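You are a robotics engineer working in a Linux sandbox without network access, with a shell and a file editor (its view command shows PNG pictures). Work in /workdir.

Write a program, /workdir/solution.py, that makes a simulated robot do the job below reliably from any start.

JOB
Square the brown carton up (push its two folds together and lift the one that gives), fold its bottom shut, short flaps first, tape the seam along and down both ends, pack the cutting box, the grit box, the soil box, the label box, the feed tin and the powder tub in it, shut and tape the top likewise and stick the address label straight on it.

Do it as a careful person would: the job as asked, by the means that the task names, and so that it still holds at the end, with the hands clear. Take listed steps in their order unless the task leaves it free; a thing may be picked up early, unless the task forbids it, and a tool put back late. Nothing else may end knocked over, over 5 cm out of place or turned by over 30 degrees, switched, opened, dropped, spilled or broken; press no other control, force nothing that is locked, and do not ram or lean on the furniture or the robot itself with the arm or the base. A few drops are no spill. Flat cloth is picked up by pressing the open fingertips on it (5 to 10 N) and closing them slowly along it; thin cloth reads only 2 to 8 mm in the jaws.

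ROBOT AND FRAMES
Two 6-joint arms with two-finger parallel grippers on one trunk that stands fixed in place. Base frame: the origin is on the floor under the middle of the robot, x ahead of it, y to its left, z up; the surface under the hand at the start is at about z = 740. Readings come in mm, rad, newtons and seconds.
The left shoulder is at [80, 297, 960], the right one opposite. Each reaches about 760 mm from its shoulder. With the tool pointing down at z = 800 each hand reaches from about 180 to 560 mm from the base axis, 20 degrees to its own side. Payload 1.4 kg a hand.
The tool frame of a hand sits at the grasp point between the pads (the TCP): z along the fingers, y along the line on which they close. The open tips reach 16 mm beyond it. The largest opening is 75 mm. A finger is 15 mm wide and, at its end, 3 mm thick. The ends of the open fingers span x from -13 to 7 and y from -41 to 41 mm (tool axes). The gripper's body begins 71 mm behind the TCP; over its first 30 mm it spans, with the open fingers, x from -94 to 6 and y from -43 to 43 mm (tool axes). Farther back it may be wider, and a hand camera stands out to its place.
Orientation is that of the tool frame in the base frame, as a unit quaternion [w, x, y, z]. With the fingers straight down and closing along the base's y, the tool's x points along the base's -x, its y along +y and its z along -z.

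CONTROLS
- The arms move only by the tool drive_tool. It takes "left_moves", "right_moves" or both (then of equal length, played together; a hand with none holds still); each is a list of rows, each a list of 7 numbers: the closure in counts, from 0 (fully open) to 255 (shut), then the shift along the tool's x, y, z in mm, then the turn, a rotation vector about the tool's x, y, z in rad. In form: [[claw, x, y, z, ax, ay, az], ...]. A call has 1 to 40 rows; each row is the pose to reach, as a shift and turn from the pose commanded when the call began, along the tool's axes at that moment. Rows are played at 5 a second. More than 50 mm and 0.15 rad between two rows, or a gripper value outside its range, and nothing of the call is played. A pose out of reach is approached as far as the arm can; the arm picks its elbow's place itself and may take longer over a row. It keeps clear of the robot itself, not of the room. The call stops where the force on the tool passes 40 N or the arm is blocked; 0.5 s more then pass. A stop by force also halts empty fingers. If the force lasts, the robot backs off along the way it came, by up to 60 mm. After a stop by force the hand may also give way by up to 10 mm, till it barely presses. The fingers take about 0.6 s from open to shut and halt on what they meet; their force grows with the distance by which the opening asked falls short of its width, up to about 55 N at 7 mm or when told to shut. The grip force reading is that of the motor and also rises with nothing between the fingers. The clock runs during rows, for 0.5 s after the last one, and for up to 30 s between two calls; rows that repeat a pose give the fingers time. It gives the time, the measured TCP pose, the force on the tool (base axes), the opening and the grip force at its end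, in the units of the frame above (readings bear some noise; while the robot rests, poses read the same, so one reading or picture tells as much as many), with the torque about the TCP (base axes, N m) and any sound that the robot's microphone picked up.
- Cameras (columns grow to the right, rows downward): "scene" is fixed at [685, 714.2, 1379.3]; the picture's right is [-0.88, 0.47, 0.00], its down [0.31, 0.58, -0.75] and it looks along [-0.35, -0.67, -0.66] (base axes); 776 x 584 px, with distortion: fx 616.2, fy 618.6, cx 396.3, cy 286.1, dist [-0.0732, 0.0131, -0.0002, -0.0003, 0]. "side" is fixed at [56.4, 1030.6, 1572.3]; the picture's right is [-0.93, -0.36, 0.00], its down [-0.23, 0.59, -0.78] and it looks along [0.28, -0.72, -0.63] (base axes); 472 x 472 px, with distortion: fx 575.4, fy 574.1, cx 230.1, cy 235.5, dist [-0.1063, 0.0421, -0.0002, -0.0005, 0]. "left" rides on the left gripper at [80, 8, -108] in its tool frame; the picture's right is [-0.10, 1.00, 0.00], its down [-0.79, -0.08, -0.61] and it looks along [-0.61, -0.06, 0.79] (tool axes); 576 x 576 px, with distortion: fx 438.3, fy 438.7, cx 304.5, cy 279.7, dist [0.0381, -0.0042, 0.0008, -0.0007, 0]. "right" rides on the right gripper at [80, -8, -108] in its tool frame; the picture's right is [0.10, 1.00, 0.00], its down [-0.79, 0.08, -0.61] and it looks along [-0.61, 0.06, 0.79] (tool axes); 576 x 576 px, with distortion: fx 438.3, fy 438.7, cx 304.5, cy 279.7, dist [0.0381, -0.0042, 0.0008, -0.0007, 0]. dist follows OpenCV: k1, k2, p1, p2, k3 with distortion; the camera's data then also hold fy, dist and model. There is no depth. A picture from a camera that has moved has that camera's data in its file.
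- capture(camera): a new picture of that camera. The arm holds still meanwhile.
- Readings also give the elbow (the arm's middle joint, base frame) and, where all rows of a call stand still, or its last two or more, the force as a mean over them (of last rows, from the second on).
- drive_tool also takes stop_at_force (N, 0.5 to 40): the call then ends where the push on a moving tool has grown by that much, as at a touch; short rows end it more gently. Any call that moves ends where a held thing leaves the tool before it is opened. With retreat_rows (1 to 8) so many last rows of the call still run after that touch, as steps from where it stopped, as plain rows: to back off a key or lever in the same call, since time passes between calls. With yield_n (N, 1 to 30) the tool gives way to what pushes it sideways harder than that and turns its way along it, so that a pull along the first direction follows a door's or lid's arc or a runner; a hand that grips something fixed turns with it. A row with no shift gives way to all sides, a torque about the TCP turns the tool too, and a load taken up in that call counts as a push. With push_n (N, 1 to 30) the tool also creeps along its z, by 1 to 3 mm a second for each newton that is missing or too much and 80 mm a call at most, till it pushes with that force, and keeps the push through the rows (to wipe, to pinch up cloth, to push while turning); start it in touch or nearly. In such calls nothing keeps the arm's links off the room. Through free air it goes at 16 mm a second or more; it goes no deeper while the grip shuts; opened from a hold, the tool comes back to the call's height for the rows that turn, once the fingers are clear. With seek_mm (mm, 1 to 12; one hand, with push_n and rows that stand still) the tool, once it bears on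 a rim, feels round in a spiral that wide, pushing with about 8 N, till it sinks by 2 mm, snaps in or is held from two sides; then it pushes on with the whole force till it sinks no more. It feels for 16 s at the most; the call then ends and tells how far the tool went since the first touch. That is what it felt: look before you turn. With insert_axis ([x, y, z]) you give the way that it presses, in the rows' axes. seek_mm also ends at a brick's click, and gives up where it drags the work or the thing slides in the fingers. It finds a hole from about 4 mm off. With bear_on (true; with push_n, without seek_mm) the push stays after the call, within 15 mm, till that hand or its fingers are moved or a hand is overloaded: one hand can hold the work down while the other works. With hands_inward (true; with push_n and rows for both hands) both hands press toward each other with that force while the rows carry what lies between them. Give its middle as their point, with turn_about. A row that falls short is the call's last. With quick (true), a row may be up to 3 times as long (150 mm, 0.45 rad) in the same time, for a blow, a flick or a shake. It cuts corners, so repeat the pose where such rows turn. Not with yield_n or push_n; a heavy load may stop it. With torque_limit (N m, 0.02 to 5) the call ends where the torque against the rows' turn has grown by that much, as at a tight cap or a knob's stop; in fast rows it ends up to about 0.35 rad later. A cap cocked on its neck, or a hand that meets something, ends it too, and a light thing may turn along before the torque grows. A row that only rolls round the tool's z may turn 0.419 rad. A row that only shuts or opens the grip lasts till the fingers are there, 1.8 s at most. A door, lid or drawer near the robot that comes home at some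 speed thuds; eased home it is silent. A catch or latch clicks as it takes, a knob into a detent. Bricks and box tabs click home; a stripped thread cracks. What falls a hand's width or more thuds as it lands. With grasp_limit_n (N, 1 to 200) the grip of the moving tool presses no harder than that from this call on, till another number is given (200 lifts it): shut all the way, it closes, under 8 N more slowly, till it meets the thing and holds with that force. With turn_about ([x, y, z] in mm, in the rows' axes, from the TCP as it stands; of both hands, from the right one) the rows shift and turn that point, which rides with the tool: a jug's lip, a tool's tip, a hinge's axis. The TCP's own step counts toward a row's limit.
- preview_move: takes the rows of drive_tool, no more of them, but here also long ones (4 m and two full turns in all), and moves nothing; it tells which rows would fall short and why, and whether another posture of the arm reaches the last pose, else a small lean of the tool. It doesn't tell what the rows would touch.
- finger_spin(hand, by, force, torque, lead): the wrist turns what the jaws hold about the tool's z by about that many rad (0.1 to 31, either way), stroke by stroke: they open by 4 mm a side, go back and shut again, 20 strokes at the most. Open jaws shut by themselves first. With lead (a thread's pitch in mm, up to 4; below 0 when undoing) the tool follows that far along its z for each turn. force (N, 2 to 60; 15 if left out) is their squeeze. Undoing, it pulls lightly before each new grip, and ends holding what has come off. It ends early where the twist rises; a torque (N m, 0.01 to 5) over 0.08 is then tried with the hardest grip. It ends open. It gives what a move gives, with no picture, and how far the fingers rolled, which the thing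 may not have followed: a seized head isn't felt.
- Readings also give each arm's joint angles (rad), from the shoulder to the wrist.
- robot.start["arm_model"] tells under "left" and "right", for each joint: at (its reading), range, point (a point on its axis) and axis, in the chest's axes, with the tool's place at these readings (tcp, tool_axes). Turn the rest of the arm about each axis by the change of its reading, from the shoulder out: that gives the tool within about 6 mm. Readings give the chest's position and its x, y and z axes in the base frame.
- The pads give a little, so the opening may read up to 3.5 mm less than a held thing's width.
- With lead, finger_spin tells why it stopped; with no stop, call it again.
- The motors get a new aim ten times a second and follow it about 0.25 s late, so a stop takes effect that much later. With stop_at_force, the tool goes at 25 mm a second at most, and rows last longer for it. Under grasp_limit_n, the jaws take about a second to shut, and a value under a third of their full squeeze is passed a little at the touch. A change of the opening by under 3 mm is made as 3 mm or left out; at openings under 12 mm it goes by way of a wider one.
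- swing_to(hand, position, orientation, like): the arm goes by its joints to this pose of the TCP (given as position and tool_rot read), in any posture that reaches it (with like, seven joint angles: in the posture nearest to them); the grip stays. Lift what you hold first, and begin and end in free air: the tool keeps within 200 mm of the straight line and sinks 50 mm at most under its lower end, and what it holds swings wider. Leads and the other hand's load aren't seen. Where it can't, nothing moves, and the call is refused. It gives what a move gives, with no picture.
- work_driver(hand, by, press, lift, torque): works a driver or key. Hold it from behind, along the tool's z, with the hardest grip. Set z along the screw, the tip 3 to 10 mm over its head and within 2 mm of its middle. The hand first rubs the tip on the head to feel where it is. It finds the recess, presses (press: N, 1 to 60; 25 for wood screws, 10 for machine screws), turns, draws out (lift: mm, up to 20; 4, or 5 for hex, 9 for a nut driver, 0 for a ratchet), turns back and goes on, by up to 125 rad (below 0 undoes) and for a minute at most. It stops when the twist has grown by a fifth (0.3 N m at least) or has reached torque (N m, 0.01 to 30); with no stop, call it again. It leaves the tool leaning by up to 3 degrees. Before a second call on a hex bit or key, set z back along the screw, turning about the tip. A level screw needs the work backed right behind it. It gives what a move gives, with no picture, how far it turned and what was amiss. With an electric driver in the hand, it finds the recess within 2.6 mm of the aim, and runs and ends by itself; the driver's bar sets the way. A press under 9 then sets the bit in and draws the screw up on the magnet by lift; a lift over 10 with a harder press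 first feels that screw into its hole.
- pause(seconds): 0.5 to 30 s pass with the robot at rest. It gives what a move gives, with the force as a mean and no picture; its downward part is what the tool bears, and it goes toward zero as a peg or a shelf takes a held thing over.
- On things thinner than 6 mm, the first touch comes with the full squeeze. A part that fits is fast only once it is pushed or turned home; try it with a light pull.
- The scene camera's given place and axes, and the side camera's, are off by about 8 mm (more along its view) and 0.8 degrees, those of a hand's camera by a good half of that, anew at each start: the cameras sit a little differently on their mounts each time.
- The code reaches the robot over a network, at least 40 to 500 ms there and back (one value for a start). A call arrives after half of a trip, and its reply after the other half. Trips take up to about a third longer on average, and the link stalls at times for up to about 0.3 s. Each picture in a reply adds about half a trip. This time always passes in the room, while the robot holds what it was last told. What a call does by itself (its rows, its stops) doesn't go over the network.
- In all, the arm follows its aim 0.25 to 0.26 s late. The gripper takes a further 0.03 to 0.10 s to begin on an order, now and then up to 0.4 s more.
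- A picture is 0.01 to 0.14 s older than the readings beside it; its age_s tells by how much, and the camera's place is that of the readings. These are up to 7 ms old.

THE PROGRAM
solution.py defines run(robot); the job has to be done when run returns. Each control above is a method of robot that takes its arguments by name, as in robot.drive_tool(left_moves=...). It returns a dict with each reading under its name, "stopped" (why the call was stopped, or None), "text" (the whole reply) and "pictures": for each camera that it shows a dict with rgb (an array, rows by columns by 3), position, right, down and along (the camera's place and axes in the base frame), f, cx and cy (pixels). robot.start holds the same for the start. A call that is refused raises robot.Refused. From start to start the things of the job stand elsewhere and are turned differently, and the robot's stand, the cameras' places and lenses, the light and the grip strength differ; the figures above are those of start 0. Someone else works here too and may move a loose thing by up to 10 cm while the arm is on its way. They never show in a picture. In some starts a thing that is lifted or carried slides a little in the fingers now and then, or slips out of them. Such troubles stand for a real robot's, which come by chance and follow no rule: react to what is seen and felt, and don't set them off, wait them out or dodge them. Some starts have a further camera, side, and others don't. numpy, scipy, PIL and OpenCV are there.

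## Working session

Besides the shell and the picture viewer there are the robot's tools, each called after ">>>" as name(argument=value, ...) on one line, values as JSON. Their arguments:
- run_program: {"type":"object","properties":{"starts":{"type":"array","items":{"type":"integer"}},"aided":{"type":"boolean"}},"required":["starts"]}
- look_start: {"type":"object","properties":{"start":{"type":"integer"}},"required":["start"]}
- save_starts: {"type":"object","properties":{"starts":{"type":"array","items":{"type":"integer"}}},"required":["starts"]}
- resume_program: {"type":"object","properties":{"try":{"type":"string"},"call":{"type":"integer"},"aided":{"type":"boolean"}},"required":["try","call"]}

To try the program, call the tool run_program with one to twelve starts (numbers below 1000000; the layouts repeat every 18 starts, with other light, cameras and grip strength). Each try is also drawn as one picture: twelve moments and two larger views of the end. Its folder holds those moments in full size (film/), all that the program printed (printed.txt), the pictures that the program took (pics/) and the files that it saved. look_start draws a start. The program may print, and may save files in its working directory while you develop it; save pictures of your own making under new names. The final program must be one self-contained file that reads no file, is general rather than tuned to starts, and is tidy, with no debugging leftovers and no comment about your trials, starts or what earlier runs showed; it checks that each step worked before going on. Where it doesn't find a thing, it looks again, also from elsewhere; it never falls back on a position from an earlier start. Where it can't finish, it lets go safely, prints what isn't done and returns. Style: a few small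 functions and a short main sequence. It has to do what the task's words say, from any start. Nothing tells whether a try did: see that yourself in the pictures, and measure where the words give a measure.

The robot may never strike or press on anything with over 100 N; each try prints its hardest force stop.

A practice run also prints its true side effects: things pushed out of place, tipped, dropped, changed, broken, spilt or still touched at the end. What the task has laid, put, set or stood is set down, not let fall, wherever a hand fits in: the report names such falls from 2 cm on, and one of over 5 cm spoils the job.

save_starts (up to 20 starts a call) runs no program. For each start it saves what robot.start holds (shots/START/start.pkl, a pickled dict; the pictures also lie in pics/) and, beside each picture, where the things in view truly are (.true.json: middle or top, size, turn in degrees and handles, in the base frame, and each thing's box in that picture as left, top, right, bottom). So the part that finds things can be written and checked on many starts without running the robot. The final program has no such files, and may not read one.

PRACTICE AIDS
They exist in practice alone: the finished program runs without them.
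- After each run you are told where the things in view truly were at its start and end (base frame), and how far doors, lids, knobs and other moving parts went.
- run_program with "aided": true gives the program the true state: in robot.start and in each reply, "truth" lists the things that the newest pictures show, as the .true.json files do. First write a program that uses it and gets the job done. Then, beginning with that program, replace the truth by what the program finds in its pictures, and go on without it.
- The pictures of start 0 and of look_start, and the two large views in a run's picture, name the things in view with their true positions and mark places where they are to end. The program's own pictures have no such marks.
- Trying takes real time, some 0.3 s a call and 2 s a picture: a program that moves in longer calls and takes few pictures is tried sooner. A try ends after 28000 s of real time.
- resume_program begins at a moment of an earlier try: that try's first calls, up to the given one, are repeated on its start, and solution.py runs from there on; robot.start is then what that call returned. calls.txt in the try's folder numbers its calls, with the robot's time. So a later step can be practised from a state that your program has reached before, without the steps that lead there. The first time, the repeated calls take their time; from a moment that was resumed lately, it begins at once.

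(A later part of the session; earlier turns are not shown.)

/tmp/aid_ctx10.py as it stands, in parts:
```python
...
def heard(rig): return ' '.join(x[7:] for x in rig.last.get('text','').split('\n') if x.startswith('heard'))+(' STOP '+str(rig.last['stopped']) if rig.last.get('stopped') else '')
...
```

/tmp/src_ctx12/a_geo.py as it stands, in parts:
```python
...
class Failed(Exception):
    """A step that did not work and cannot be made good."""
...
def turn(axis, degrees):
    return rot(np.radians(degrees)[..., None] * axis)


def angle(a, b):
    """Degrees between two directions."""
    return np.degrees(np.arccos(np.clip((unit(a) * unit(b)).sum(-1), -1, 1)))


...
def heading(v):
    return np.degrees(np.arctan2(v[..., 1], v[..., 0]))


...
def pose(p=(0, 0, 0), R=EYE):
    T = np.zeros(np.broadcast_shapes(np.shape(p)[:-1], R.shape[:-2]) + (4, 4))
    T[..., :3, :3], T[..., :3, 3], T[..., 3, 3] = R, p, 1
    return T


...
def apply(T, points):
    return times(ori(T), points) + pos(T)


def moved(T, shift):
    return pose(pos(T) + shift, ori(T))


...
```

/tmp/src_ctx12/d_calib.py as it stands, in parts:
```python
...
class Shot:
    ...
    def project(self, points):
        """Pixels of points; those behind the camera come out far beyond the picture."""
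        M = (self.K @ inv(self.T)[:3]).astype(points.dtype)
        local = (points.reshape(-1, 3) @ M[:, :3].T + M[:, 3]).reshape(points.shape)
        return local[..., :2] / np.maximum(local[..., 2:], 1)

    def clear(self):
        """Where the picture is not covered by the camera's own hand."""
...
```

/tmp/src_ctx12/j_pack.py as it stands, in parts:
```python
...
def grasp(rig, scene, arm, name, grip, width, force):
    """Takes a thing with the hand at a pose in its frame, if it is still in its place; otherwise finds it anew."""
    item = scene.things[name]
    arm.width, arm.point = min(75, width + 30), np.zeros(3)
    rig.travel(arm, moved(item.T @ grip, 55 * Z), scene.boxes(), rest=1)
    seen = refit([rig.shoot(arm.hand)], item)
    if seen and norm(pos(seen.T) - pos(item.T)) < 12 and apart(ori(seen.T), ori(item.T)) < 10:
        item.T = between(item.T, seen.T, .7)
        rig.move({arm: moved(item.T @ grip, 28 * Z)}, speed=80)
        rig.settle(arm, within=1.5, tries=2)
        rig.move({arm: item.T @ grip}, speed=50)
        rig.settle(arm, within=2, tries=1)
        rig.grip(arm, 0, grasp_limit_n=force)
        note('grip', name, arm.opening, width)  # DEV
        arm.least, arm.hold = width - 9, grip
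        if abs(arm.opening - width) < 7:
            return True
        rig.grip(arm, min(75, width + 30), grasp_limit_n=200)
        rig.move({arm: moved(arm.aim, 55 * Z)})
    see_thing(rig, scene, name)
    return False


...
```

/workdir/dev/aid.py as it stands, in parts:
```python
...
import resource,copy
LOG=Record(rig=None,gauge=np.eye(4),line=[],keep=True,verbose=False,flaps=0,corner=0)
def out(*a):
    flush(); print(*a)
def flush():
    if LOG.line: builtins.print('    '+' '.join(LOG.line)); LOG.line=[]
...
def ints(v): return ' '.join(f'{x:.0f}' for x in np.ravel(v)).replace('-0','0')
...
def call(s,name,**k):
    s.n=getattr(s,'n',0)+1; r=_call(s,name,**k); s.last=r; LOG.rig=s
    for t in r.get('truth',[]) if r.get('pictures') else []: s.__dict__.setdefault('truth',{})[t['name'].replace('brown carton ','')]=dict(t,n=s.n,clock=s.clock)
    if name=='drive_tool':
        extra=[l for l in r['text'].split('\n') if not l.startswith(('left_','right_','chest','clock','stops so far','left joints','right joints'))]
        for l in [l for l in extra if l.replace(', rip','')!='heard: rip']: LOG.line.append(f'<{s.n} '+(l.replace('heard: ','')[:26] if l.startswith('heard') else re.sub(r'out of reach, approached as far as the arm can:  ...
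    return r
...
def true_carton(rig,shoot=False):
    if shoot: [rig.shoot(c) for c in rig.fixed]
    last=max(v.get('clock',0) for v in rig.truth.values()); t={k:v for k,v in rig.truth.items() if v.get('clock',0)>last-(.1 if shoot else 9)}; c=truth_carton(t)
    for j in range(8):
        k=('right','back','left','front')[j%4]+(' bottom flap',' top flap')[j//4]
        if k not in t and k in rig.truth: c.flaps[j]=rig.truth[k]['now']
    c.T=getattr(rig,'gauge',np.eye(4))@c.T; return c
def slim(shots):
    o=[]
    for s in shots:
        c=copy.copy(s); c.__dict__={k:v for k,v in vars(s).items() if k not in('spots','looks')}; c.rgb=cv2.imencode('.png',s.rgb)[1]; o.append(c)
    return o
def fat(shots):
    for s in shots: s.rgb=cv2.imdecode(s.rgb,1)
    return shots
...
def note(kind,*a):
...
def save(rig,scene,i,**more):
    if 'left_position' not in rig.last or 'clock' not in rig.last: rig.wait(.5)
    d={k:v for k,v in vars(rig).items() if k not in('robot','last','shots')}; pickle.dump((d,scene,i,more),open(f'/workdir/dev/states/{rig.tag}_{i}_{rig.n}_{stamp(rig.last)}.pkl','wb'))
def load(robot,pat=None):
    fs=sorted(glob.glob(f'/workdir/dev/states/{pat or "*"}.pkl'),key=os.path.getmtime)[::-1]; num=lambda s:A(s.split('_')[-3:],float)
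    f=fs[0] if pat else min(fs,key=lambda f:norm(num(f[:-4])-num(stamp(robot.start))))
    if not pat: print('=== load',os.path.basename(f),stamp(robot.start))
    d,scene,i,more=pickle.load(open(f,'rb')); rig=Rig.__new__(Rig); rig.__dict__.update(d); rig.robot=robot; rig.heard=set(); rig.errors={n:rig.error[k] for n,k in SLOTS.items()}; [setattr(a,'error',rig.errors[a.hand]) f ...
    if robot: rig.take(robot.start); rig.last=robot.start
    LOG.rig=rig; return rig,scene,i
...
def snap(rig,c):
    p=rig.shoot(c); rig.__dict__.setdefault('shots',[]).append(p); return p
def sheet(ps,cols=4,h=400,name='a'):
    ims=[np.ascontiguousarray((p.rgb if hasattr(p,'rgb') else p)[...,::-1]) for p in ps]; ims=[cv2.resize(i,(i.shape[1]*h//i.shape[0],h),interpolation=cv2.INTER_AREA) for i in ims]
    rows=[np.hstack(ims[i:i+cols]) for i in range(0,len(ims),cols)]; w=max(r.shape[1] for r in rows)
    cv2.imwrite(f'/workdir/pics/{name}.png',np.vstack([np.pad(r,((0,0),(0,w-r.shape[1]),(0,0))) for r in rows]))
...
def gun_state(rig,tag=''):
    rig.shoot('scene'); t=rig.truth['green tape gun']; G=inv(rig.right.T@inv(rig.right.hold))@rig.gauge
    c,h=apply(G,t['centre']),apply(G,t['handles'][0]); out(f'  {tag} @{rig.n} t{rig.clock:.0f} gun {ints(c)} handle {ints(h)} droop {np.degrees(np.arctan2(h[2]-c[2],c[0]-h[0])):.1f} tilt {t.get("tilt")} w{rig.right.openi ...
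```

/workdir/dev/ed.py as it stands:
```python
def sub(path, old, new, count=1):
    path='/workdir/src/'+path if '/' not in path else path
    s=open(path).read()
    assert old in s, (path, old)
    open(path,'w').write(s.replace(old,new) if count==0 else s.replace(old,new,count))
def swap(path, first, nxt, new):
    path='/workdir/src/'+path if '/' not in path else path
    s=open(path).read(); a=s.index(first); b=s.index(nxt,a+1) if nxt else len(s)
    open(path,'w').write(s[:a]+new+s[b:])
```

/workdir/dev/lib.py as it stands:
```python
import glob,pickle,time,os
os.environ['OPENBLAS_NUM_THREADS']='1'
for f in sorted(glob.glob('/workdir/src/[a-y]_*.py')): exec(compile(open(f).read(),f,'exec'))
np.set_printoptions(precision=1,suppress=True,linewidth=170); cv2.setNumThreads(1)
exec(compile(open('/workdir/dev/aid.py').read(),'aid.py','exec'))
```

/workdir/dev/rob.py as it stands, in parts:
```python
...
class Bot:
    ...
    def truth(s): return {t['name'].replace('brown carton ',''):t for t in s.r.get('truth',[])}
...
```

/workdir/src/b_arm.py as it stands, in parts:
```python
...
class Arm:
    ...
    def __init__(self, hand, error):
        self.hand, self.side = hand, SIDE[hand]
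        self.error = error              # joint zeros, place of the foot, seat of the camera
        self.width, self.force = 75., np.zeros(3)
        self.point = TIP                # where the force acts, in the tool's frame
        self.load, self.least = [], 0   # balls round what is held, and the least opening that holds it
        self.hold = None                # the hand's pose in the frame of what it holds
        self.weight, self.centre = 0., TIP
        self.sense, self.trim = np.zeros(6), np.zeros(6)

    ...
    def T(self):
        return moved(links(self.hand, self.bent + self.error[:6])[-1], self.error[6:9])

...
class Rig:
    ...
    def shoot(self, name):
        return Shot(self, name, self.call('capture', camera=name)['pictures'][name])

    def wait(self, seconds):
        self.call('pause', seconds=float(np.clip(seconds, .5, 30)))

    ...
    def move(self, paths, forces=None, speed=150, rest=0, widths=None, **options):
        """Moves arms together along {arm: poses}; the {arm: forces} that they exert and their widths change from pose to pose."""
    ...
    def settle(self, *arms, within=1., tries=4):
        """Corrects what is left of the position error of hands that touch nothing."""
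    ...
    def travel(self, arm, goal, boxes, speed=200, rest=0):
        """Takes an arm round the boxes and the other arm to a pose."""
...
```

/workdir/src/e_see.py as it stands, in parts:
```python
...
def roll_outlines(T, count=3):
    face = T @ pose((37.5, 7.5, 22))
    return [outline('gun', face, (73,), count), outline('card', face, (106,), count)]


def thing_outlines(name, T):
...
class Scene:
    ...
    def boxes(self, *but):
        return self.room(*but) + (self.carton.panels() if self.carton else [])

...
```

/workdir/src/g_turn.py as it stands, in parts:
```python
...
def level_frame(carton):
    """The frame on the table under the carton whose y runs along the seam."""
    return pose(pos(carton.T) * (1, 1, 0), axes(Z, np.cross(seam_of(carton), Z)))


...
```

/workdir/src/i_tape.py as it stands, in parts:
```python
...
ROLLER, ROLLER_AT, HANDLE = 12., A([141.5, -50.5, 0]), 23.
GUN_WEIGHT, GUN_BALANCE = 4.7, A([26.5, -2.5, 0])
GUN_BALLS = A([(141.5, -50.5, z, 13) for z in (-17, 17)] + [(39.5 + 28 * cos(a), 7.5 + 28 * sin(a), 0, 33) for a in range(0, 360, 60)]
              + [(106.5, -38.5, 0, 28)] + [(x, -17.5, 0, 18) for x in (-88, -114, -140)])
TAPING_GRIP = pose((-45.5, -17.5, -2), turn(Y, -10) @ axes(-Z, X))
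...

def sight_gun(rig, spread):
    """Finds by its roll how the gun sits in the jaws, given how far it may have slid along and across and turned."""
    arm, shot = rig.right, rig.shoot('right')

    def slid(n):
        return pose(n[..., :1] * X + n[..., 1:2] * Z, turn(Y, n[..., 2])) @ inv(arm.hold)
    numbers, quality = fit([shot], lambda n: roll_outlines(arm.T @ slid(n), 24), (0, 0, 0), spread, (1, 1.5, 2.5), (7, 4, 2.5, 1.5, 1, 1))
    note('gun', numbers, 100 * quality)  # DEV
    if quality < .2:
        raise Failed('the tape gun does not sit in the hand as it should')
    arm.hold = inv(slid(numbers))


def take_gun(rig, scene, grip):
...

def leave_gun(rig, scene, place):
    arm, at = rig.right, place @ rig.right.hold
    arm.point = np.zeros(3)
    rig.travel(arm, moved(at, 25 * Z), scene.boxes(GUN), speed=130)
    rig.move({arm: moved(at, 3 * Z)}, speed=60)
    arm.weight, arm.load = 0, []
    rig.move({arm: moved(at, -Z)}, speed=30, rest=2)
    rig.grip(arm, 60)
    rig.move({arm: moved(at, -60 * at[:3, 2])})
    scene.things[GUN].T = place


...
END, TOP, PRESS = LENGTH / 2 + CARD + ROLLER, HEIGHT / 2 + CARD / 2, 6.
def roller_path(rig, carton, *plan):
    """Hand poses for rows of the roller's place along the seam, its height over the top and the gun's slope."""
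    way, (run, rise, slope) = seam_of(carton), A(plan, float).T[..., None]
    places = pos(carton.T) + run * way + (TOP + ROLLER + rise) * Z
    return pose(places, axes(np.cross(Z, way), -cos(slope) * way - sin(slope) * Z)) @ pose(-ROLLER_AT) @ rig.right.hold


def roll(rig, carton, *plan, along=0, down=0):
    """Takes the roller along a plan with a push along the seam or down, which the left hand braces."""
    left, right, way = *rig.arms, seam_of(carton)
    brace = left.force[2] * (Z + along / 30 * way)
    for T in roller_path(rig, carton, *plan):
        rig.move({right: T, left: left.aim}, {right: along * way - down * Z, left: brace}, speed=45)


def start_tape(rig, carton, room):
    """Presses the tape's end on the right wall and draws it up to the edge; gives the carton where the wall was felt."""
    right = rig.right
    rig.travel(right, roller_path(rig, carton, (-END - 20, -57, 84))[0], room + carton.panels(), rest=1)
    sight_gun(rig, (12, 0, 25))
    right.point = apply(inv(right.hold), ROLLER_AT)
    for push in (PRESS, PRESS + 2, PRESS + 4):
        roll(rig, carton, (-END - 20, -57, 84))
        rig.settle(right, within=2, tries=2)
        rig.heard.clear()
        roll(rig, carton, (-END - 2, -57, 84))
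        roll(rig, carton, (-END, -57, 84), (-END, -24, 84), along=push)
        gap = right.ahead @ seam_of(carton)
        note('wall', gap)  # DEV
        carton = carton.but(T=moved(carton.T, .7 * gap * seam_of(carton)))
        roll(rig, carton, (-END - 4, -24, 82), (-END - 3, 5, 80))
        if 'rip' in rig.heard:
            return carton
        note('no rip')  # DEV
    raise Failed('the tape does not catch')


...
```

>>> resume_program(try="109_start4", call=186, aided=true)

```text
start 4: the program ran to its end; ended at 474 s after 74 calls; force stops 0; side effects: pk carton is still touched; picture: runs/110_start4/film.png
truly, at the start (base frame, mm): brown carton middle [427.0, -56.0, 742.0], turned -83.0 degrees; cutting box middle [509.0, 241.0, 760.0], turned 22.0 degrees; brown carton inside top [383.0, -62.0, 828.0], turned -83.0 degrees; grit box middle [430.0, 145.0, 759.0], turned 157.0 degrees; soil box middle [635.0, 305.0, 760.0], turned -121.0 degrees; label box middle [516.0, 332.0, 752.0], turned -4.0 degrees; feed tin middle [683.0, 80.0, 759.0], turned 33.0 degrees; powder tub middle [594.0, 162.0, 760.0], turned 90.0 degrees; address label middle [814.0, -263.0, 815.0], turned -83.0 degrees; brown carton left bottom flap middle [333.0, -33.0, 749.0], turned to 0.0 degrees (shut 90.0, open 0.0); brown carton front bottom flap middle [334.0, -68.0, 742.0], turned to 0.0 degrees (shut 90.0, open 0.0); brown carton left wall middle [422.0, -21.0, 749.0], turned to 2.0 degrees (shut 90.0, open 0.0); brown carton back bottom flap middle [356.0, -237.0, 752.0], turned to 0.0 degrees (shut 90.0, open 0.0); brown carton right bottom flap middle [364.0, -271.0, 745.0], turned to -0.0 degrees (shut 90.0, open 0.0); brown carton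 back wall middle [449.0, -225.0, 752.0], turned to 178.0 degrees (shut 90.0, open 0.0); brown carton left top flap middle [512.0, -10.0, 749.0], turned to 0.0 degrees (shut 90.0, open 0.0)
truly, at the end (base frame, mm): brown carton middle [249.0, -97.0, 857.0], turned -45.0 degrees; cutting box middle [509.0, 241.0, 760.0], turned 22.0 degrees; brown carton inside top [297.0, -35.0, 915.0], turned -45.0 degrees; grit box middle [402.0, 159.0, 759.0], turned -180.0 degrees; soil box middle [635.0, 305.0, 760.0], turned -121.0 degrees; label box middle [516.0, 332.0, 752.0], turned -4.0 degrees; feed tin middle [683.0, 80.0, 759.0], turned 33.0 degrees; powder tub middle [594.0, 162.0, 760.0], turned 90.0 degrees; address label middle [814.0, -263.0, 815.0], turned -83.0 degrees; brown carton back bottom flap middle [321.0, 0.0, 927.0], turned to 89.9 degrees (shut 90.0, open 0.0); brown carton right bottom flap middle [349.0, -90.0, 926.0], turned to 94.6 degrees (shut 90.0, open 0.0); brown carton back wall middle [363.0, 31.0, 885.0], turned to 87.9 degrees (shut 90.0, open 0.0); brown carton left bottom flap middle [241.0, 23.0, 903.0], turned to 89.9 degrees (shut 90.0, open 0.0); brown carton front bottom flap middle [266.0, -66.0, 914.0], turned to 89.4 degrees (shut 90.0, open 0.0); brown carton right wall middle [390.0, -118.0, 892.0], turned to 92.1 degrees (shut 90.0, open 0.0); brown carton left wall middle [222.0, 52.0, 850.0], turned to 92.1 degrees (shut 90.0, open 0.0)
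truly, parts that move: brown carton left bottom flap turns from 90 (shut) to 0 (open) degrees: 0 at the start, 0 to 93.7 on the way, 89.9 at the end; brown carton front bottom flap turns from 90 (shut) to 0 (open) degrees: 0 at the start, -1.5 to 90.4 on the way, 89.4 at the end; brown carton left wall turns from 90 (shut) to 0 (open) degrees: 2 at the start, 2 to 92.1 on the way, 92.1 at the end; brown carton back bottom flap turns from 90 (shut) to 0 (open) degrees: 0 at the start, -1.5 to 90.4 on the way, 89.9 at the end; brown carton right bottom flap turns from 90 (shut) to 0 (open) degrees: -0 at the start, -0 to 95.4 on the way, 94.6 at the end; brown carton back wall turns from 90 (shut) to 0 (open) degrees: 178 at the start, 87.9 to 178 on the way, 87.9 at the end; brown carton left top flap turns from 90 (shut) to 0 (open) degrees: 0 at the start, 0 to 0 on the way, -0 at the end; brown carton back top flap turns from 90 (shut) to 0 (open) degrees: 0.1 at the start, -3.9 to 0.9 on the way, -0.3 at the end
```

```bash
cd /workdir; cat dev/log*.txt | cut -c1-430
```

```text
=== load 04-2274_4_186_353.40_377.8_261.0.pkl 353.40_377.5_260.9
    [gun 4 -15 0 56]
   @194 t367 gun -4 3 -11 handle -98 -15 -11 droop 0.1 tilt 0 w21.9 fNone
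    [gun 2 0 -2 61]
   @199 t377 gun -2 -1 -7 handle -95 -19 -2 droop 2.8 tilt 94 w21.9 fNone
    [wall 13] [no rip ] [wall 57] roll:36(136 -57 48) roll:2(-75 0 78) <220 snap> <225 rip, snap> [wall -73 62 snap rip] [cut 12] [astray right 7 1 14 2]
  c248 at 302 -32 h134 k92 f[95 90 90 90 0 0 0 0] | guess 126 -34 5 r14 | seen 9 3 5 r14 k-3 f[-5 0 0 0] q30/4
  c254 at 302 -32 h135 k92 f[95 90 90 90 0 0 0 0] | guess 126 -34 5 r14 | seen 7 4 5 r14 k-4 f[-5 0 0 0] q30/8
  c260 at 302 -32 h135 k92 f[95 90 90 89 0 0 0 0] | guess 126 -34 5 r14 | seen 8 3 5 r14 k-4 f[-5 0 0 1] q27/12
Traceback (most recent call last):
  File "solution.py", line 7, in run
    exp.run(robot)
    ~~~~~~~^^^^^^^
  File "/workdir/dev/exp.py", line 14, in run
    carton = see_carton(rig, scene)
  File "/workdir/src/e_see.py", line 236, in see_carton
    scene.carton = seek(rig, scene, 'carton', pos(scene.carton.T), lambda shots: fit_carton(shots, expected, **doubts), arms=arms)
                   ~~~~^^^^^^^^^^^^^^^^^^^^^^^^^^^^^^^^^^^^^^^^^^^^^^^^^^^^^^^^^^^^^^^^^^^^^^^^^^^^^^^^^^^^^^^^^^^^^^^^^^^^^^^^^^^
  File "/workdir/src/e_see.py", line 221, in seek
    raise Failed(f'the {what} is not seen')
lib.Failed: the carton is not seen
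```

View /workdir/pics/a.png

```text
The path /workdir/pics/a.png does not exist. Please provide a valid path.
```

```bash
cd /workdir/dev; cat > exp.py <<'E'
from lib import *
import lib
def run(robot):
    rig,scene,i=load(robot); a=rig.right; left=rig.left
    def s(rig,sp):
        gun_state(rig); sh=snap(rig,'right'); t=rig.truth['green tape gun']; pickle.dump((slim([sh]),a.T,apply(rig.gauge,t['centre']),t),open(f'/tmp/gun{rig.n}.pkl','wb'))
    lib.sight_gun=s
    carton=scene.carton
    take_gun(rig, scene, TAPING_GRIP); a.hold=moved(TAPING_GRIP,-5*Z)
    rig.travel(a, roller_path(rig, carton, (-END - 20, -57, 84))[0], scene.boxes(GUN), rest=1); s(rig,0)
    a.point = apply(inv(a.hold), ROLLER_AT); rig.move({left:left.aim},{left:-22*Z}); rig.settle(a); save(rig,scene,i); out('saved',rig.n)
    def r(*row,**k):
        rig.heard.clear(); roll(rig,carton,row,**k); rig.wait(.5); f,l=a.felt,left.felt
        t=true_carton(rig,True); F=level_frame(t); p=apply(inv(F),apply(a.T,a.point)); G=a.T@inv(a.hold); sl=angle(G[:3,0],-F[:3,1])
        out(f'{k} roller {ints(p-(0,0,t.T[2,3]+TOP+ROLLER))} slope {sl:.0f} e{ints(ori(F).T@a.ahead)} F{ints(ori(F).T@f)} L{ints(ori(F).T@l)} carton {ints(pos(t.T))} h{heading(t.T[:3,0])%180:.0f} tip{angle(t.T[:3,2],Z):.0f} {rig.heard}')
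    r(-END-6,-57,84)
    for f in (2,3.5,5,6.5,8,10):
        r(-END+2,-57,84,along=f); r(-END+2,-35,84,along=f)
        if rig.heard: break
    flush()
E
rm -f log* ../pics/a.png /tmp/gun*.pkl
```

```text
(no output)
```

>>> resume_program(try="109_start4", call=186, aided=true)

```text
start 4: the program ran to its end; ended at 402 s after 47 calls; force stops 0; side effects: pk carton back bottom is still touched; pk carton front bottom is still touched; pk gun is still touched; picture: runs/111_start4/film.png
truly, at the start (base frame, mm): brown carton middle [427.0, -56.0, 742.0], turned -83.0 degrees; cutting box middle [509.0, 241.0, 760.0], turned 22.0 degrees; brown carton inside top [383.0, -62.0, 828.0], turned -83.0 degrees; grit box middle [430.0, 145.0, 759.0], turned 157.0 degrees; soil box middle [635.0, 305.0, 760.0], turned -121.0 degrees; label box middle [516.0, 332.0, 752.0], turned -4.0 degrees; feed tin middle [683.0, 80.0, 759.0], turned 33.0 degrees; powder tub middle [594.0, 162.0, 760.0], turned 90.0 degrees; address label middle [814.0, -263.0, 815.0], turned -83.0 degrees; brown carton left bottom flap middle [333.0, -33.0, 749.0], turned to 0.0 degrees (shut 90.0, open 0.0); brown carton front bottom flap middle [334.0, -68.0, 742.0], turned to 0.0 degrees (shut 90.0, open 0.0); brown carton left wall middle [422.0, -21.0, 749.0], turned to 2.0 degrees (shut 90.0, open 0.0); brown carton back bottom flap middle [356.0, -237.0, 752.0], turned to 0.0 degrees (shut 90.0, open 0.0); brown carton right bottom flap middle [364.0, -271.0, 745.0], turned to -0.0 degrees (shut 90.0, open 0.0); brown carton back wall middle [449.0, -225.0, 752.0], turned to 178.0 degrees (shut 90.0, open 0.0); brown carton left top flap middle [512.0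, -10.0, 749.0], turned to 0.0 degrees (shut 90.0, open 0.0)
truly, at the end (base frame, mm): brown carton middle [371.0, -135.0, 878.0], turned -40.0 degrees; cutting box middle [509.0, 241.0, 760.0], turned 22.0 degrees; brown carton inside top [425.0, -68.0, 924.0], turned -40.0 degrees; grit box middle [402.0, 159.0, 759.0], turned -180.0 degrees; soil box middle [635.0, 305.0, 760.0], turned -121.0 degrees; label box middle [516.0, 332.0, 752.0], turned -4.0 degrees; feed tin middle [683.0, 80.0, 759.0], turned 33.0 degrees; powder tub middle [594.0, 162.0, 760.0], turned 90.0 degrees; address label middle [814.0, -263.0, 815.0], turned -83.0 degrees; brown carton left bottom flap middle [363.0, -14.0, 922.0], turned to 91.9 degrees (shut 90.0, open 0.0); brown carton back bottom flap middle [448.0, -31.0, 930.0], turned to 90.3 degrees (shut 90.0, open 0.0); green tape gun middle [556.0, -174.0, 1047.0], turned -29.0 degrees; brown carton front bottom flap middle [396.0, -102.0, 929.0], turned to 90.4 degrees (shut 90.0, open 0.0); brown carton left wall middle [331.0, 12.0, 875.0], turned to 92.1 degrees (shut 90.0, open 0.0); brown carton back wall middle [478.0, 2.0, 881.0], turned to 87.9 degrees (shut 90.0, open 0.0); brown carton right bottom flap middle [482.0, -118.0, 925.0], turned to 95.3 degrees (shut 90.0, open 0.0)
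truly, parts that move: brown carton left bottom flap turns from 90 (shut) to 0 (open) degrees: 0 at the start, 0 to 92 on the way, 91.9 at the end; brown carton front bottom flap turns from 90 (shut) to 0 (open) degrees: 0 at the start, 0 to 90.4 on the way, 90.4 at the end; brown carton left wall turns from 90 (shut) to 0 (open) degrees: 2 at the start, 2 to 92.1 on the way, 92.1 at the end; brown carton back bottom flap turns from 90 (shut) to 0 (open) degrees: 0 at the start, 0 to 90.3 on the way, 90.3 at the end; brown carton right bottom flap turns from 90 (shut) to 0 (open) degrees: -0 at the start, -0 to 95.3 on the way, 95.3 at the end; brown carton back wall turns from 90 (shut) to 0 (open) degrees: 178 at the start, 87.9 to 178 on the way, 87.9 at the end; brown carton left top flap turns from 90 (shut) to 0 (open) degrees: 0 at the start, 0 to 0 on the way, 0 at the end
```

```bash
cd /workdir; cat dev/log*.txt | cut -c1-430; cd dev; cat > t19.py <<'E'
from lib import *
ims=[]
for f in sorted(glob.glob('/tmp/gun*.pkl')):
    (s,),T,c,t=pickle.load(open(f,'rb')); fat([s]); G=T@inv(TAPING_GRIP); G=pose(c,ori(G)); im=s.rgb.copy()
    for _,p,_ in roll_outlines(G,30)+thing_outlines(GUN,G)[3:]:
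        for q in s.project(p): cv2.circle(im,tuple(np.int32(q.clip(-999,999))),2,(255,0,255),-1)
    ims.append(im[:330])
sheet(ims,2,330)
E
python t19.py
```

```text
=== load 04-2274_4_186_353.40_377.8_261.0.pkl 353.40_377.5_260.9
   @195 t369 gun -1 3 3 handle -94 -14 2 droop -0.1 tilt 0 w21.9 fNone
   @199 t379 gun 1 -1 4 handle -92 -19 5 droop 0.9 tilt 91 w21.9 fNone
saved 205
{} roller 2 -142 -56 slope 84 e2 0 1 F2 -2 -3 L0 0 21 carton 426 -67 876 h140 tip0 set()
{'along': 2} roller 2 -134 -56 slope 85 e1 1 2 F2 -5 -3 L-1 1 20 carton 426 -67 877 h140 tip0 set()
{'along': 2} roller 2 -134 -34 slope 84 e2 1 1 F0 -3 -6 L-1 1 20 carton 425 -67 877 h140 tip0 set()
{'along': 3.5} roller 5 -134 -51 slope 84 e3 3 7 F0 -3 -2 L0 -1 21 carton 423 -66 878 h140 tip1 {'rip'}
{'along': 3.5} roller 5 -134 -37 slope 85 e3 4 -1 F-1 -3 -6 L1 0 21 carton 423 -66 878 h140 tip1 set()
{'along': 5} roller 8 -133 -54 slope 84 e4 6 6 F0 -6 -2 L0 2 20 carton 421 -66 879 h140 tip2 {'rip'}
{'along': 5} roller 7 -133 -40 slope 85 e3 7 -2 F0 -5 -7 L0 2 20 carton 420 -66 879 h140 tip2 {'rip'}
```

View /workdir/pics/a.png

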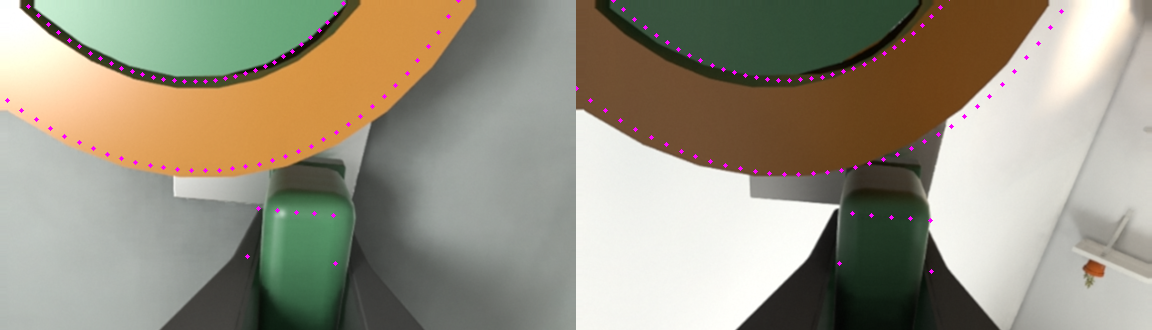

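```bash
cd /workdir/dev; cat > exp.py <<'E'
from lib import *
import lib
def run(robot):
    rig,scene,i=load(robot); a=rig.right; left=rig.left; hold=a.hold
    for f,slope,yaw,droop,down in ((6,84,0,0,0),(6,84,5,0,0),(6,84,-5,0,0),(6,79,0,0,0),(6,90,0,0,0),(3.5,84,0,0,0),(6,84,0,7,0),(3.5,84,5,0,8),(6,84,9,0,0)):
        carton=true_carton(rig,True); carton.T=pose(pos(carton.T),ori(level_frame(carton))@turn(Z,90.))
        a.hold=pose(ROLLER_AT,turn(X,float(yaw))@turn(Y,float(droop)))@pose(-ROLLER_AT)@hold; log=[]
        def r(*row,**k):
            rig.heard.clear(); roll(rig,carton,row,**k); log.append(''.join(w[0] for w in rig.heard) or '-')
        r(-END-15,-57-0,slope); r(-END-2,-57+down,slope); r(-END,-57,slope,along=f); r(-END,-24,slope,along=f); e=a.ahead; r(-END-4,-24,slope); r(-END-3,5,slope)
        for o in (15,30,45,65):
            r(-END-o,5,slope)
            if 's' in log[-1]: break
        out(f,slope,yaw,droop,down,' '.join(log),ints(ori(level_frame(carton)).T@e),ints(pos(carton.T)),ints(heading(carton.T[:3,0]))); LOG.line=[]
    flush()
E
rm -f log*; sed -i "s/LOG.line.append(f'<{s.n} '/LOG.quiet or LOG.line.append(f'<{s.n} '/; s/keep=True,verbose=False/keep=True,quiet=False,verbose=False/" aid.py; sed -i 's/    for f,slope,yaw/    LOG.quiet=True\n    for f,slope,yaw/' exp.py
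```

```text
(no output)
```

>>> resume_program(try="111_start4", call=205, aided=true)

```text
start 4: the program ran to its end; ended at 381 s after 4 calls; force stops 0; side effects: pk carton back bottom is still touched; pk carton front bottom is still touched; picture: runs/112_start4/film.png
truly, at the start (base frame, mm): brown carton middle [427.0, -56.0, 742.0], turned -83.0 degrees; cutting box middle [509.0, 241.0, 760.0], turned 22.0 degrees; brown carton inside top [383.0, -62.0, 828.0], turned -83.0 degrees; grit box middle [430.0, 145.0, 759.0], turned 157.0 degrees; soil box middle [635.0, 305.0, 760.0], turned -121.0 degrees; label box middle [516.0, 332.0, 752.0], turned -4.0 degrees; feed tin middle [683.0, 80.0, 759.0], turned 33.0 degrees; powder tub middle [594.0, 162.0, 760.0], turned 90.0 degrees; address label middle [814.0, -263.0, 815.0], turned -83.0 degrees; brown carton left bottom flap middle [333.0, -33.0, 749.0], turned to 0.0 degrees (shut 90.0, open 0.0); brown carton front bottom flap middle [334.0, -68.0, 742.0], turned to 0.0 degrees (shut 90.0, open 0.0); brown carton left wall middle [422.0, -21.0, 749.0], turned to 2.0 degrees (shut 90.0, open 0.0); brown carton back bottom flap middle [356.0, -237.0, 752.0], turned to 0.0 degrees (shut 90.0, open 0.0); brown carton right bottom flap middle [364.0, -271.0, 745.0], turned to -0.0 degrees (shut 90.0, open 0.0); brown carton back wall middle [449.0, -225.0, 752.0], turned to 178.0 degrees (shut 90.0, open 0.0); brown carton left top flap middle [512.0, -10.0, 749.0], turned to 0.0 degrees (shut 90.0, open 0.0)
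truly, at the end (base frame, mm): brown carton middle [377.0, -136.0, 876.0], turned -40.0 degrees; cutting box middle [509.0, 241.0, 760.0], turned 22.0 degrees; brown carton inside top [433.0, -70.0, 921.0], turned -40.0 degrees; grit box middle [402.0, 159.0, 759.0], turned -180.0 degrees; soil box middle [635.0, 305.0, 760.0], turned -121.0 degrees; label box middle [516.0, 332.0, 752.0], turned -4.0 degrees; feed tin middle [683.0, 80.0, 759.0], turned 33.0 degrees; powder tub middle [594.0, 162.0, 760.0], turned 90.0 degrees; address label middle [814.0, -263.0, 815.0], turned -83.0 degrees; brown carton left bottom flap middle [371.0, -16.0, 923.0], turned to 90.1 degrees (shut 90.0, open 0.0); brown carton back bottom flap middle [456.0, -32.0, 929.0], turned to 87.8 degrees (shut 90.0, open 0.0); brown carton front bottom flap middle [405.0, -103.0, 929.0], turned to 87.7 degrees (shut 90.0, open 0.0); brown carton left wall middle [337.0, 11.0, 876.0], turned to 92.1 degrees (shut 90.0, open 0.0); brown carton back wall middle [484.0, 1.0, 876.0], turned to 87.9 degrees (shut 90.0, open 0.0); brown carton right bottom flap middle [489.0, -120.0, 919.0], turned to 95.3 degrees (shut 90.0, open 0.0); brown carton left top flap middle [337.0, 11.0, 786.0], turned to 0.0 degrees (shut 90.0, open 0.0)
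truly, parts that move: brown carton left bottom flap turns from 90 (shut) to 0 (open) degrees: 0 at the start, 0 to 92 on the way, 90.1 at the end; brown carton front bottom flap turns from 90 (shut) to 0 (open) degrees: 0 at the start, 0 to 90.4 on the way, 87.7 at the end; brown carton left wall turns from 90 (shut) to 0 (open) degrees: 2 at the start, 2 to 92.1 on the way, 92.1 at the end; brown carton back bottom flap turns from 90 (shut) to 0 (open) degrees: 0 at the start, 0 to 90.3 on the way, 87.8 at the end; brown carton right bottom flap turns from 90 (shut) to 0 (open) degrees: -0 at the start, -0 to 95.3 on the way, 95.3 at the end; brown carton back wall turns from 90 (shut) to 0 (open) degrees: 178 at the start, 87.9 to 178 on the way, 87.9 at the end; brown carton left top flap turns from 90 (shut) to 0 (open) degrees: 0 at the start, 0 to 0 on the way, 0 at the end
```

```bash
cd /workdir; cat dev/log*.txt | cut -c1-430
```

```text
=== load 04-2274_4_205_384.20_376.4_563.7.pkl 378.70_379.5_589.6
Traceback (most recent call last):
  File "solution.py", line 7, in run
    exp.run(robot)
    ~~~~~~~^^^^^^^
  File "/workdir/dev/exp.py", line 11, in run
    r(-END-15,-57-0,slope); r(-END-2,-57+down,slope); r(-END,-57,slope,along=f); r(-END,-24,slope,along=f); e=a.ahead; r(-END-4,-24,slope); r(-END-3,5,slope)
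    ~^^^^^^^^^^^^^^^^^^^^^
  File "/workdir/dev/exp.py", line 10, in r
    rig.heard.clear(); roll(rig,carton,row,**k); log.append(''.join(w[0] for w in rig.heard) or '-')
                       ~~~~^^^^^^^^^^^^^^^^^^^^
  File "/workdir/src/i_tape.py", line 92, in roll
    rig.move({right: T, left: left.aim}, {right: along * way - down * Z, left: brace}, speed=45)
    ~~~~~~~~^^^^^^^^^^^^^^^^^^^^^^^^^^^^^^^^^^^^^^^^^^^^^^^^^^^^^^^^^^^^^^^^^^^^^^^^^^^^^^^^^^^^
  File "/workdir/src/b_arm.py", line 178, in move
    return self.send(commands, openings, **options)
           ~~~~~~~~~^^^^^^^^^^^^^^^^^^^^^^^^^^^^^^^
  File "/workdir/src/b_arm.py", line 135, in send
    raise Slipped(f'something slipped out of the {arm.hand} hand')
lib.Slipped: something slipped out of the right hand
```

```bash
cd /workdir; sed -n '184,190p;203,207p' runs/111_start4/calls.txt | tr '\n' ';'; echo; tail -5 runs/112_start4/calls.txt | tr '\n' ';'; echo;  sed -n '184,207p' runs/112_start4/calls.txt | tr '\n' ';'; wc -l runs/11[12]_start4/calls.txt; ls runs/112_start4
```

```text
184 351.6 s capture;185 351.7 s capture;186 353.4 s pause;187 361.8 s drive_tool;188 361.9 s capture;189 363.1 s drive_tool;190 364.1 s drive_tool;203 382.2 s drive_tool;204 383.2 s drive_tool;205 384.2 s drive_tool;206 385.3 s drive_tool;207 386.4 s pause;
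205 378.7 s drive_tool;206 379.0 s capture;207 379.2 s capture;208 380.2 s drive_tool;209 381.1 s swing_to;
184 351.6 s capture;185 351.7 s capture;186 353.4 s pause;187 361.8 s drive_tool;188 361.9 s capture;189 363.1 s drive_tool;190 364.1 s drive_tool;191 365.1 s drive_tool;192 366.4 s drive_tool;193 367.4 s drive_tool;194 369.0 s drive_tool;195 369.1 s capture;196 369.2 s capture;197 370.5 s drive_tool;198 373.1 s drive_tool;199 373.2 s capture;200 373.4 s capture;201 374.7 s drive_tool;202 375.7 s drive_tool;203 376.7 s drive_tool;204 377.7 s drive_tool;205 378.7 s drive_tool;206 379.0 s capture;207 379.2 s capture; 233 runs/111_start4/calls.txt
 209 runs/112_start4/calls.txt
 442 total
calls.txt
film
film.png
pics
printed.txt
solution.py
```

```bash
cd /workdir/dev; python - <<'E'
from ed import *
swap('i_tape.py','def sight_gun','def leave_gun','''def sight_gun(rig, T, spread):
    """The gun's frame as the hand's camera sees its roll, given how far it may have slid and turned in the jaws from T."""
    arm, shot = rig.right, rig.shoot('right')

    def slid(n):
        return pose(n[..., :3], turn(Y, n[..., 3])) @ T
    numbers, quality = fit([shot], lambda n: roll_outlines(arm.T @ slid(n), 24), np.zeros(4), spread, (1, 1, 1.5, 2.5), (5, 3, 2, 1.3, 1))
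    note('gun', numbers, 100 * quality)  # DEV
    if quality < .2:
        raise Failed('the tape gun does not sit in the hand as it should')
    return slid(numbers)


def take_gun(rig, scene, grip):
    arm = rig.right
    if not any(grasp(rig, scene, arm, GUN, grip, HANDLE, 200) for _ in range(4)):
        raise Failed('the tape gun cannot be taken')
    if grip is TAPING_GRIP:
        arm.sighted = sight_gun(rig, inv(arm.hold), (5, 5, 5, 0))
    arm.load = list(np.c_[apply(inv(grip), GUN_BALLS[:, :3]), GUN_BALLS[:, 3]])
    arm.weight, arm.centre = GUN_WEIGHT, apply(inv(grip), GUN_BALANCE)
    scene.home = scene.things[GUN].T if scene.home is None else scene.home
    rig.move({arm: moved(arm.aim, 25 * Z)}, speed=60)


def check_gun(rig):
    """Allows for a gun that has slid in the jaws since it was last sighted."""
    arm, before = rig.right, rig.right.sighted
    arm.sighted = sight_gun(rig, before, (10, 0, 0, 20))
    arm.hold = arm.hold @ before @ inv(arm.sighted)
    arm.point = apply(inv(arm.hold), ROLLER_AT)


''')
sub('i_tape.py','''    sight_gun(rig, (12, 0, 25))
    right.point = apply(inv(right.hold), ROLLER_AT)
''','''    check_gun(rig)
''')
sub('j_pack.py',"arm.least, arm.hold = width - 9, grip","arm.least, arm.hold = width - 9, grip @ pose(pos(inv(item.T @ grip) @ arm.T) * (1, 0, 1))")
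sub('b_arm.py',"        self.weight, self.centre = 0., TIP","        self.sighted = None             # the frame of what it holds, in the tool's frame, as its camera saw it\n        self.weight, self.centre = 0., TIP")
E
cat > exp.py <<'E'
from lib import *
import lib
def run(robot):
    rig,scene,i=load(robot); a=rig.right; left=rig.left; carton=scene.carton
    take_gun(rig, scene, TAPING_GRIP); gun_state(rig)
    rig.travel(a, roller_path(rig, carton, (-END - 20, -57, 84))[0], scene.boxes(GUN), rest=1); check_gun(rig); gun_state(rig)
    rig.move({left:left.aim},{left:-22*Z}); rig.settle(a); hold=a.hold
    LOG.quiet=True
    for f,slope,yaw,droop,down in ((6,84,0,0,0),(6,84,5,0,0),(6,84,-5,0,0),(6,79,0,0,0),(6,90,0,0,0),(3.5,84,0,0,0),(6,84,0,7,0),(3.5,84,5,0,8),(6,84,9,0,0)):
        carton=true_carton(rig,True); carton.T=pose(pos(carton.T),ori(level_frame(carton))@turn(Z,90.))
        a.hold=pose(ROLLER_AT,turn(X,float(yaw))@turn(Y,float(droop)))@pose(-ROLLER_AT)@hold; log=[]
        def r(*row,**k):
            rig.heard.clear(); roll(rig,carton,row,**k); log.append(''.join(w[0] for w in rig.heard) or '-')
        r(-END-15,-57-0,slope); r(-END-2,-57+down,slope); r(-END,-57,slope,along=f); r(-END,-24,slope,along=f); e=a.ahead; r(-END-4,-24,slope); r(-END-3,5,slope)
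        for o in (15,30,45,65):
            r(-END-o,5,slope)
            if 's' in log[-1]: break
        out(f,slope,yaw,droop,down,' '.join(log),ints(ori(level_frame(carton)).T@e),ints(pos(carton.T)),ints(heading(carton.T[:3,0]))); LOG.line=[]
    flush()
E
rm -f log*
```

```text
(no output)
```

>>> resume_program(try="109_start4", call=186, aided=true)

```text
start 4: the program ran to its end; ended at 501 s after 123 calls; force stops 0; side effects: pk carton front bottom is still touched; pk gun is still touched; picture: runs/113_start4/film.png
truly, at the start (base frame, mm): brown carton middle [427.0, -56.0, 742.0], turned -83.0 degrees; cutting box middle [509.0, 241.0, 760.0], turned 22.0 degrees; brown carton inside top [383.0, -62.0, 828.0], turned -83.0 degrees; grit box middle [430.0, 145.0, 759.0], turned 157.0 degrees; soil box middle [635.0, 305.0, 760.0], turned -121.0 degrees; label box middle [516.0, 332.0, 752.0], turned -4.0 degrees; feed tin middle [683.0, 80.0, 759.0], turned 33.0 degrees; powder tub middle [594.0, 162.0, 760.0], turned 90.0 degrees; address label middle [814.0, -263.0, 815.0], turned -83.0 degrees; brown carton left bottom flap middle [333.0, -33.0, 749.0], turned to 0.0 degrees (shut 90.0, open 0.0); brown carton front bottom flap middle [334.0, -68.0, 742.0], turned to 0.0 degrees (shut 90.0, open 0.0); brown carton left wall middle [422.0, -21.0, 749.0], turned to 2.0 degrees (shut 90.0, open 0.0); brown carton back bottom flap middle [356.0, -237.0, 752.0], turned to 0.0 degrees (shut 90.0, open 0.0); brown carton right bottom flap middle [364.0, -271.0, 745.0], turned to -0.0 degrees (shut 90.0, open 0.0); brown carton back wall middle [449.0, -225.0, 752.0], turned to 178.0 degrees (shut 90.0, open 0.0); brown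 carton left top flap middle [512.0, -10.0, 749.0], turned to 0.0 degrees (shut 90.0, open 0.0)
truly, at the end (base frame, mm): brown carton middle [260.0, -32.0, 875.0], turned -35.0 degrees; cutting box middle [509.0, 241.0, 760.0], turned 22.0 degrees; grit box middle [402.0, 159.0, 759.0], turned -180.0 degrees; soil box middle [635.0, 305.0, 760.0], turned -121.0 degrees; label box middle [516.0, 332.0, 752.0], turned -4.0 degrees; feed tin middle [683.0, 80.0, 759.0], turned 33.0 degrees; powder tub middle [594.0, 162.0, 760.0], turned 90.0 degrees; address label middle [814.0, -263.0, 815.0], turned -83.0 degrees; brown carton right bottom flap middle [372.0, -6.0, 920.0], turned to 94.6 degrees (shut 90.0, open 0.0); green tape gun middle [494.0, -105.0, 1098.0], turned -15.0 degrees; brown carton right wall middle [409.0, -30.0, 878.0], turned to 90.9 degrees (shut 90.0, open 0.0); brown carton front bottom flap middle [278.0, -4.0, 951.0], turned to 53.4 degrees (shut 90.0, open 0.0); brown carton back bottom flap middle [335.0, 84.0, 953.0], turned to 53.3 degrees (shut 90.0, open 0.0); brown carton right top flap middle [410.0, -30.0, 788.0], turned to -0.0 degrees (shut 90.0, open 0.0); brown carton back wall middle [357.0, 112.0, 877.0], turned to 89.1 degrees (shut 90.0, open 0.0); brown carton left bottom flap middle [243.0, 85.0, 921.0], turned to 89.7 degrees (shut 90.0, open 0.0)
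truly, parts that move: brown carton left bottom flap turns from 90 (shut) to 0 (open) degrees: 0 at the start, 0 to 92 on the way, 89.7 at the end; brown carton front bottom flap turns from 90 (shut) to 0 (open) degrees: 0 at the start, 0 to 90.4 on the way, 53.4 at the end; brown carton left wall turns from 90 (shut) to 0 (open) degrees: 2 at the start, 2 to 92.1 on the way, 91 at the end; brown carton back bottom flap turns from 90 (shut) to 0 (open) degrees: 0 at the start, 0 to 90.3 on the way, 53.3 at the end; brown carton right bottom flap turns from 90 (shut) to 0 (open) degrees: -0 at the start, -0 to 95.3 on the way, 94.6 at the end; brown carton back wall turns from 90 (shut) to 0 (open) degrees: 178 at the start, 87.9 to 178 on the way, 89.1 at the end; brown carton left top flap turns from 90 (shut) to 0 (open) degrees: 0 at the start, 0 to 0 on the way, 0 at the end; brown carton right wall turns from 90 (shut) to 0 (open) degrees: 87.7 at the start, 87.7 to 92.1 on the way, 90.9 at the end
```

```bash
cd /workdir; cat dev/log*.txt | cut -c1-430
```

```text
=== load 04-2274_4_186_353.40_377.8_261.0.pkl 353.40_377.5_260.9
    [gun -1 -2 -6 0 68]
   @197 t371 gun -3 4 -1 handle -95 -13 -1 droop -0.1 tilt 1 w21.9 fNone
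    [gun 3 0 0 2 78]
   @200 t379 gun -3 -1 5 handle -96 -20 8 droop 2.2 tilt 91 w21.9 fNone
6 84 0 0 0 - - r r - - - - - - 1 11 0 426 -67 876 140
6 84 5 0 0 s - r r - - - - - - 1 10 -2 426 -67 876 139
6 84 -5 0 0 s - r - - s - - - - -12 57 -10 423 -69 876 139
6 79 0 0 0 - - r - - - s -7 46 -11 376 -29 876 137
6 90 0 0 0 - - - - - - - - - - -19 47 -21 341 3 876 137
3.5 84 0 0 0 - - - - - - - - - - -19 -4 -23 304 35 876 142
6 84 0 7 0 - - - - - - - - - - -19 6 -31 305 36 876 143
3.5 84 5 0 8 - - - - - - - - - - -15 -4 -20 306 39 876 144
6 84 9 0 0 - - - - - - - - - - -17 3 -23 306 39 876 145
```

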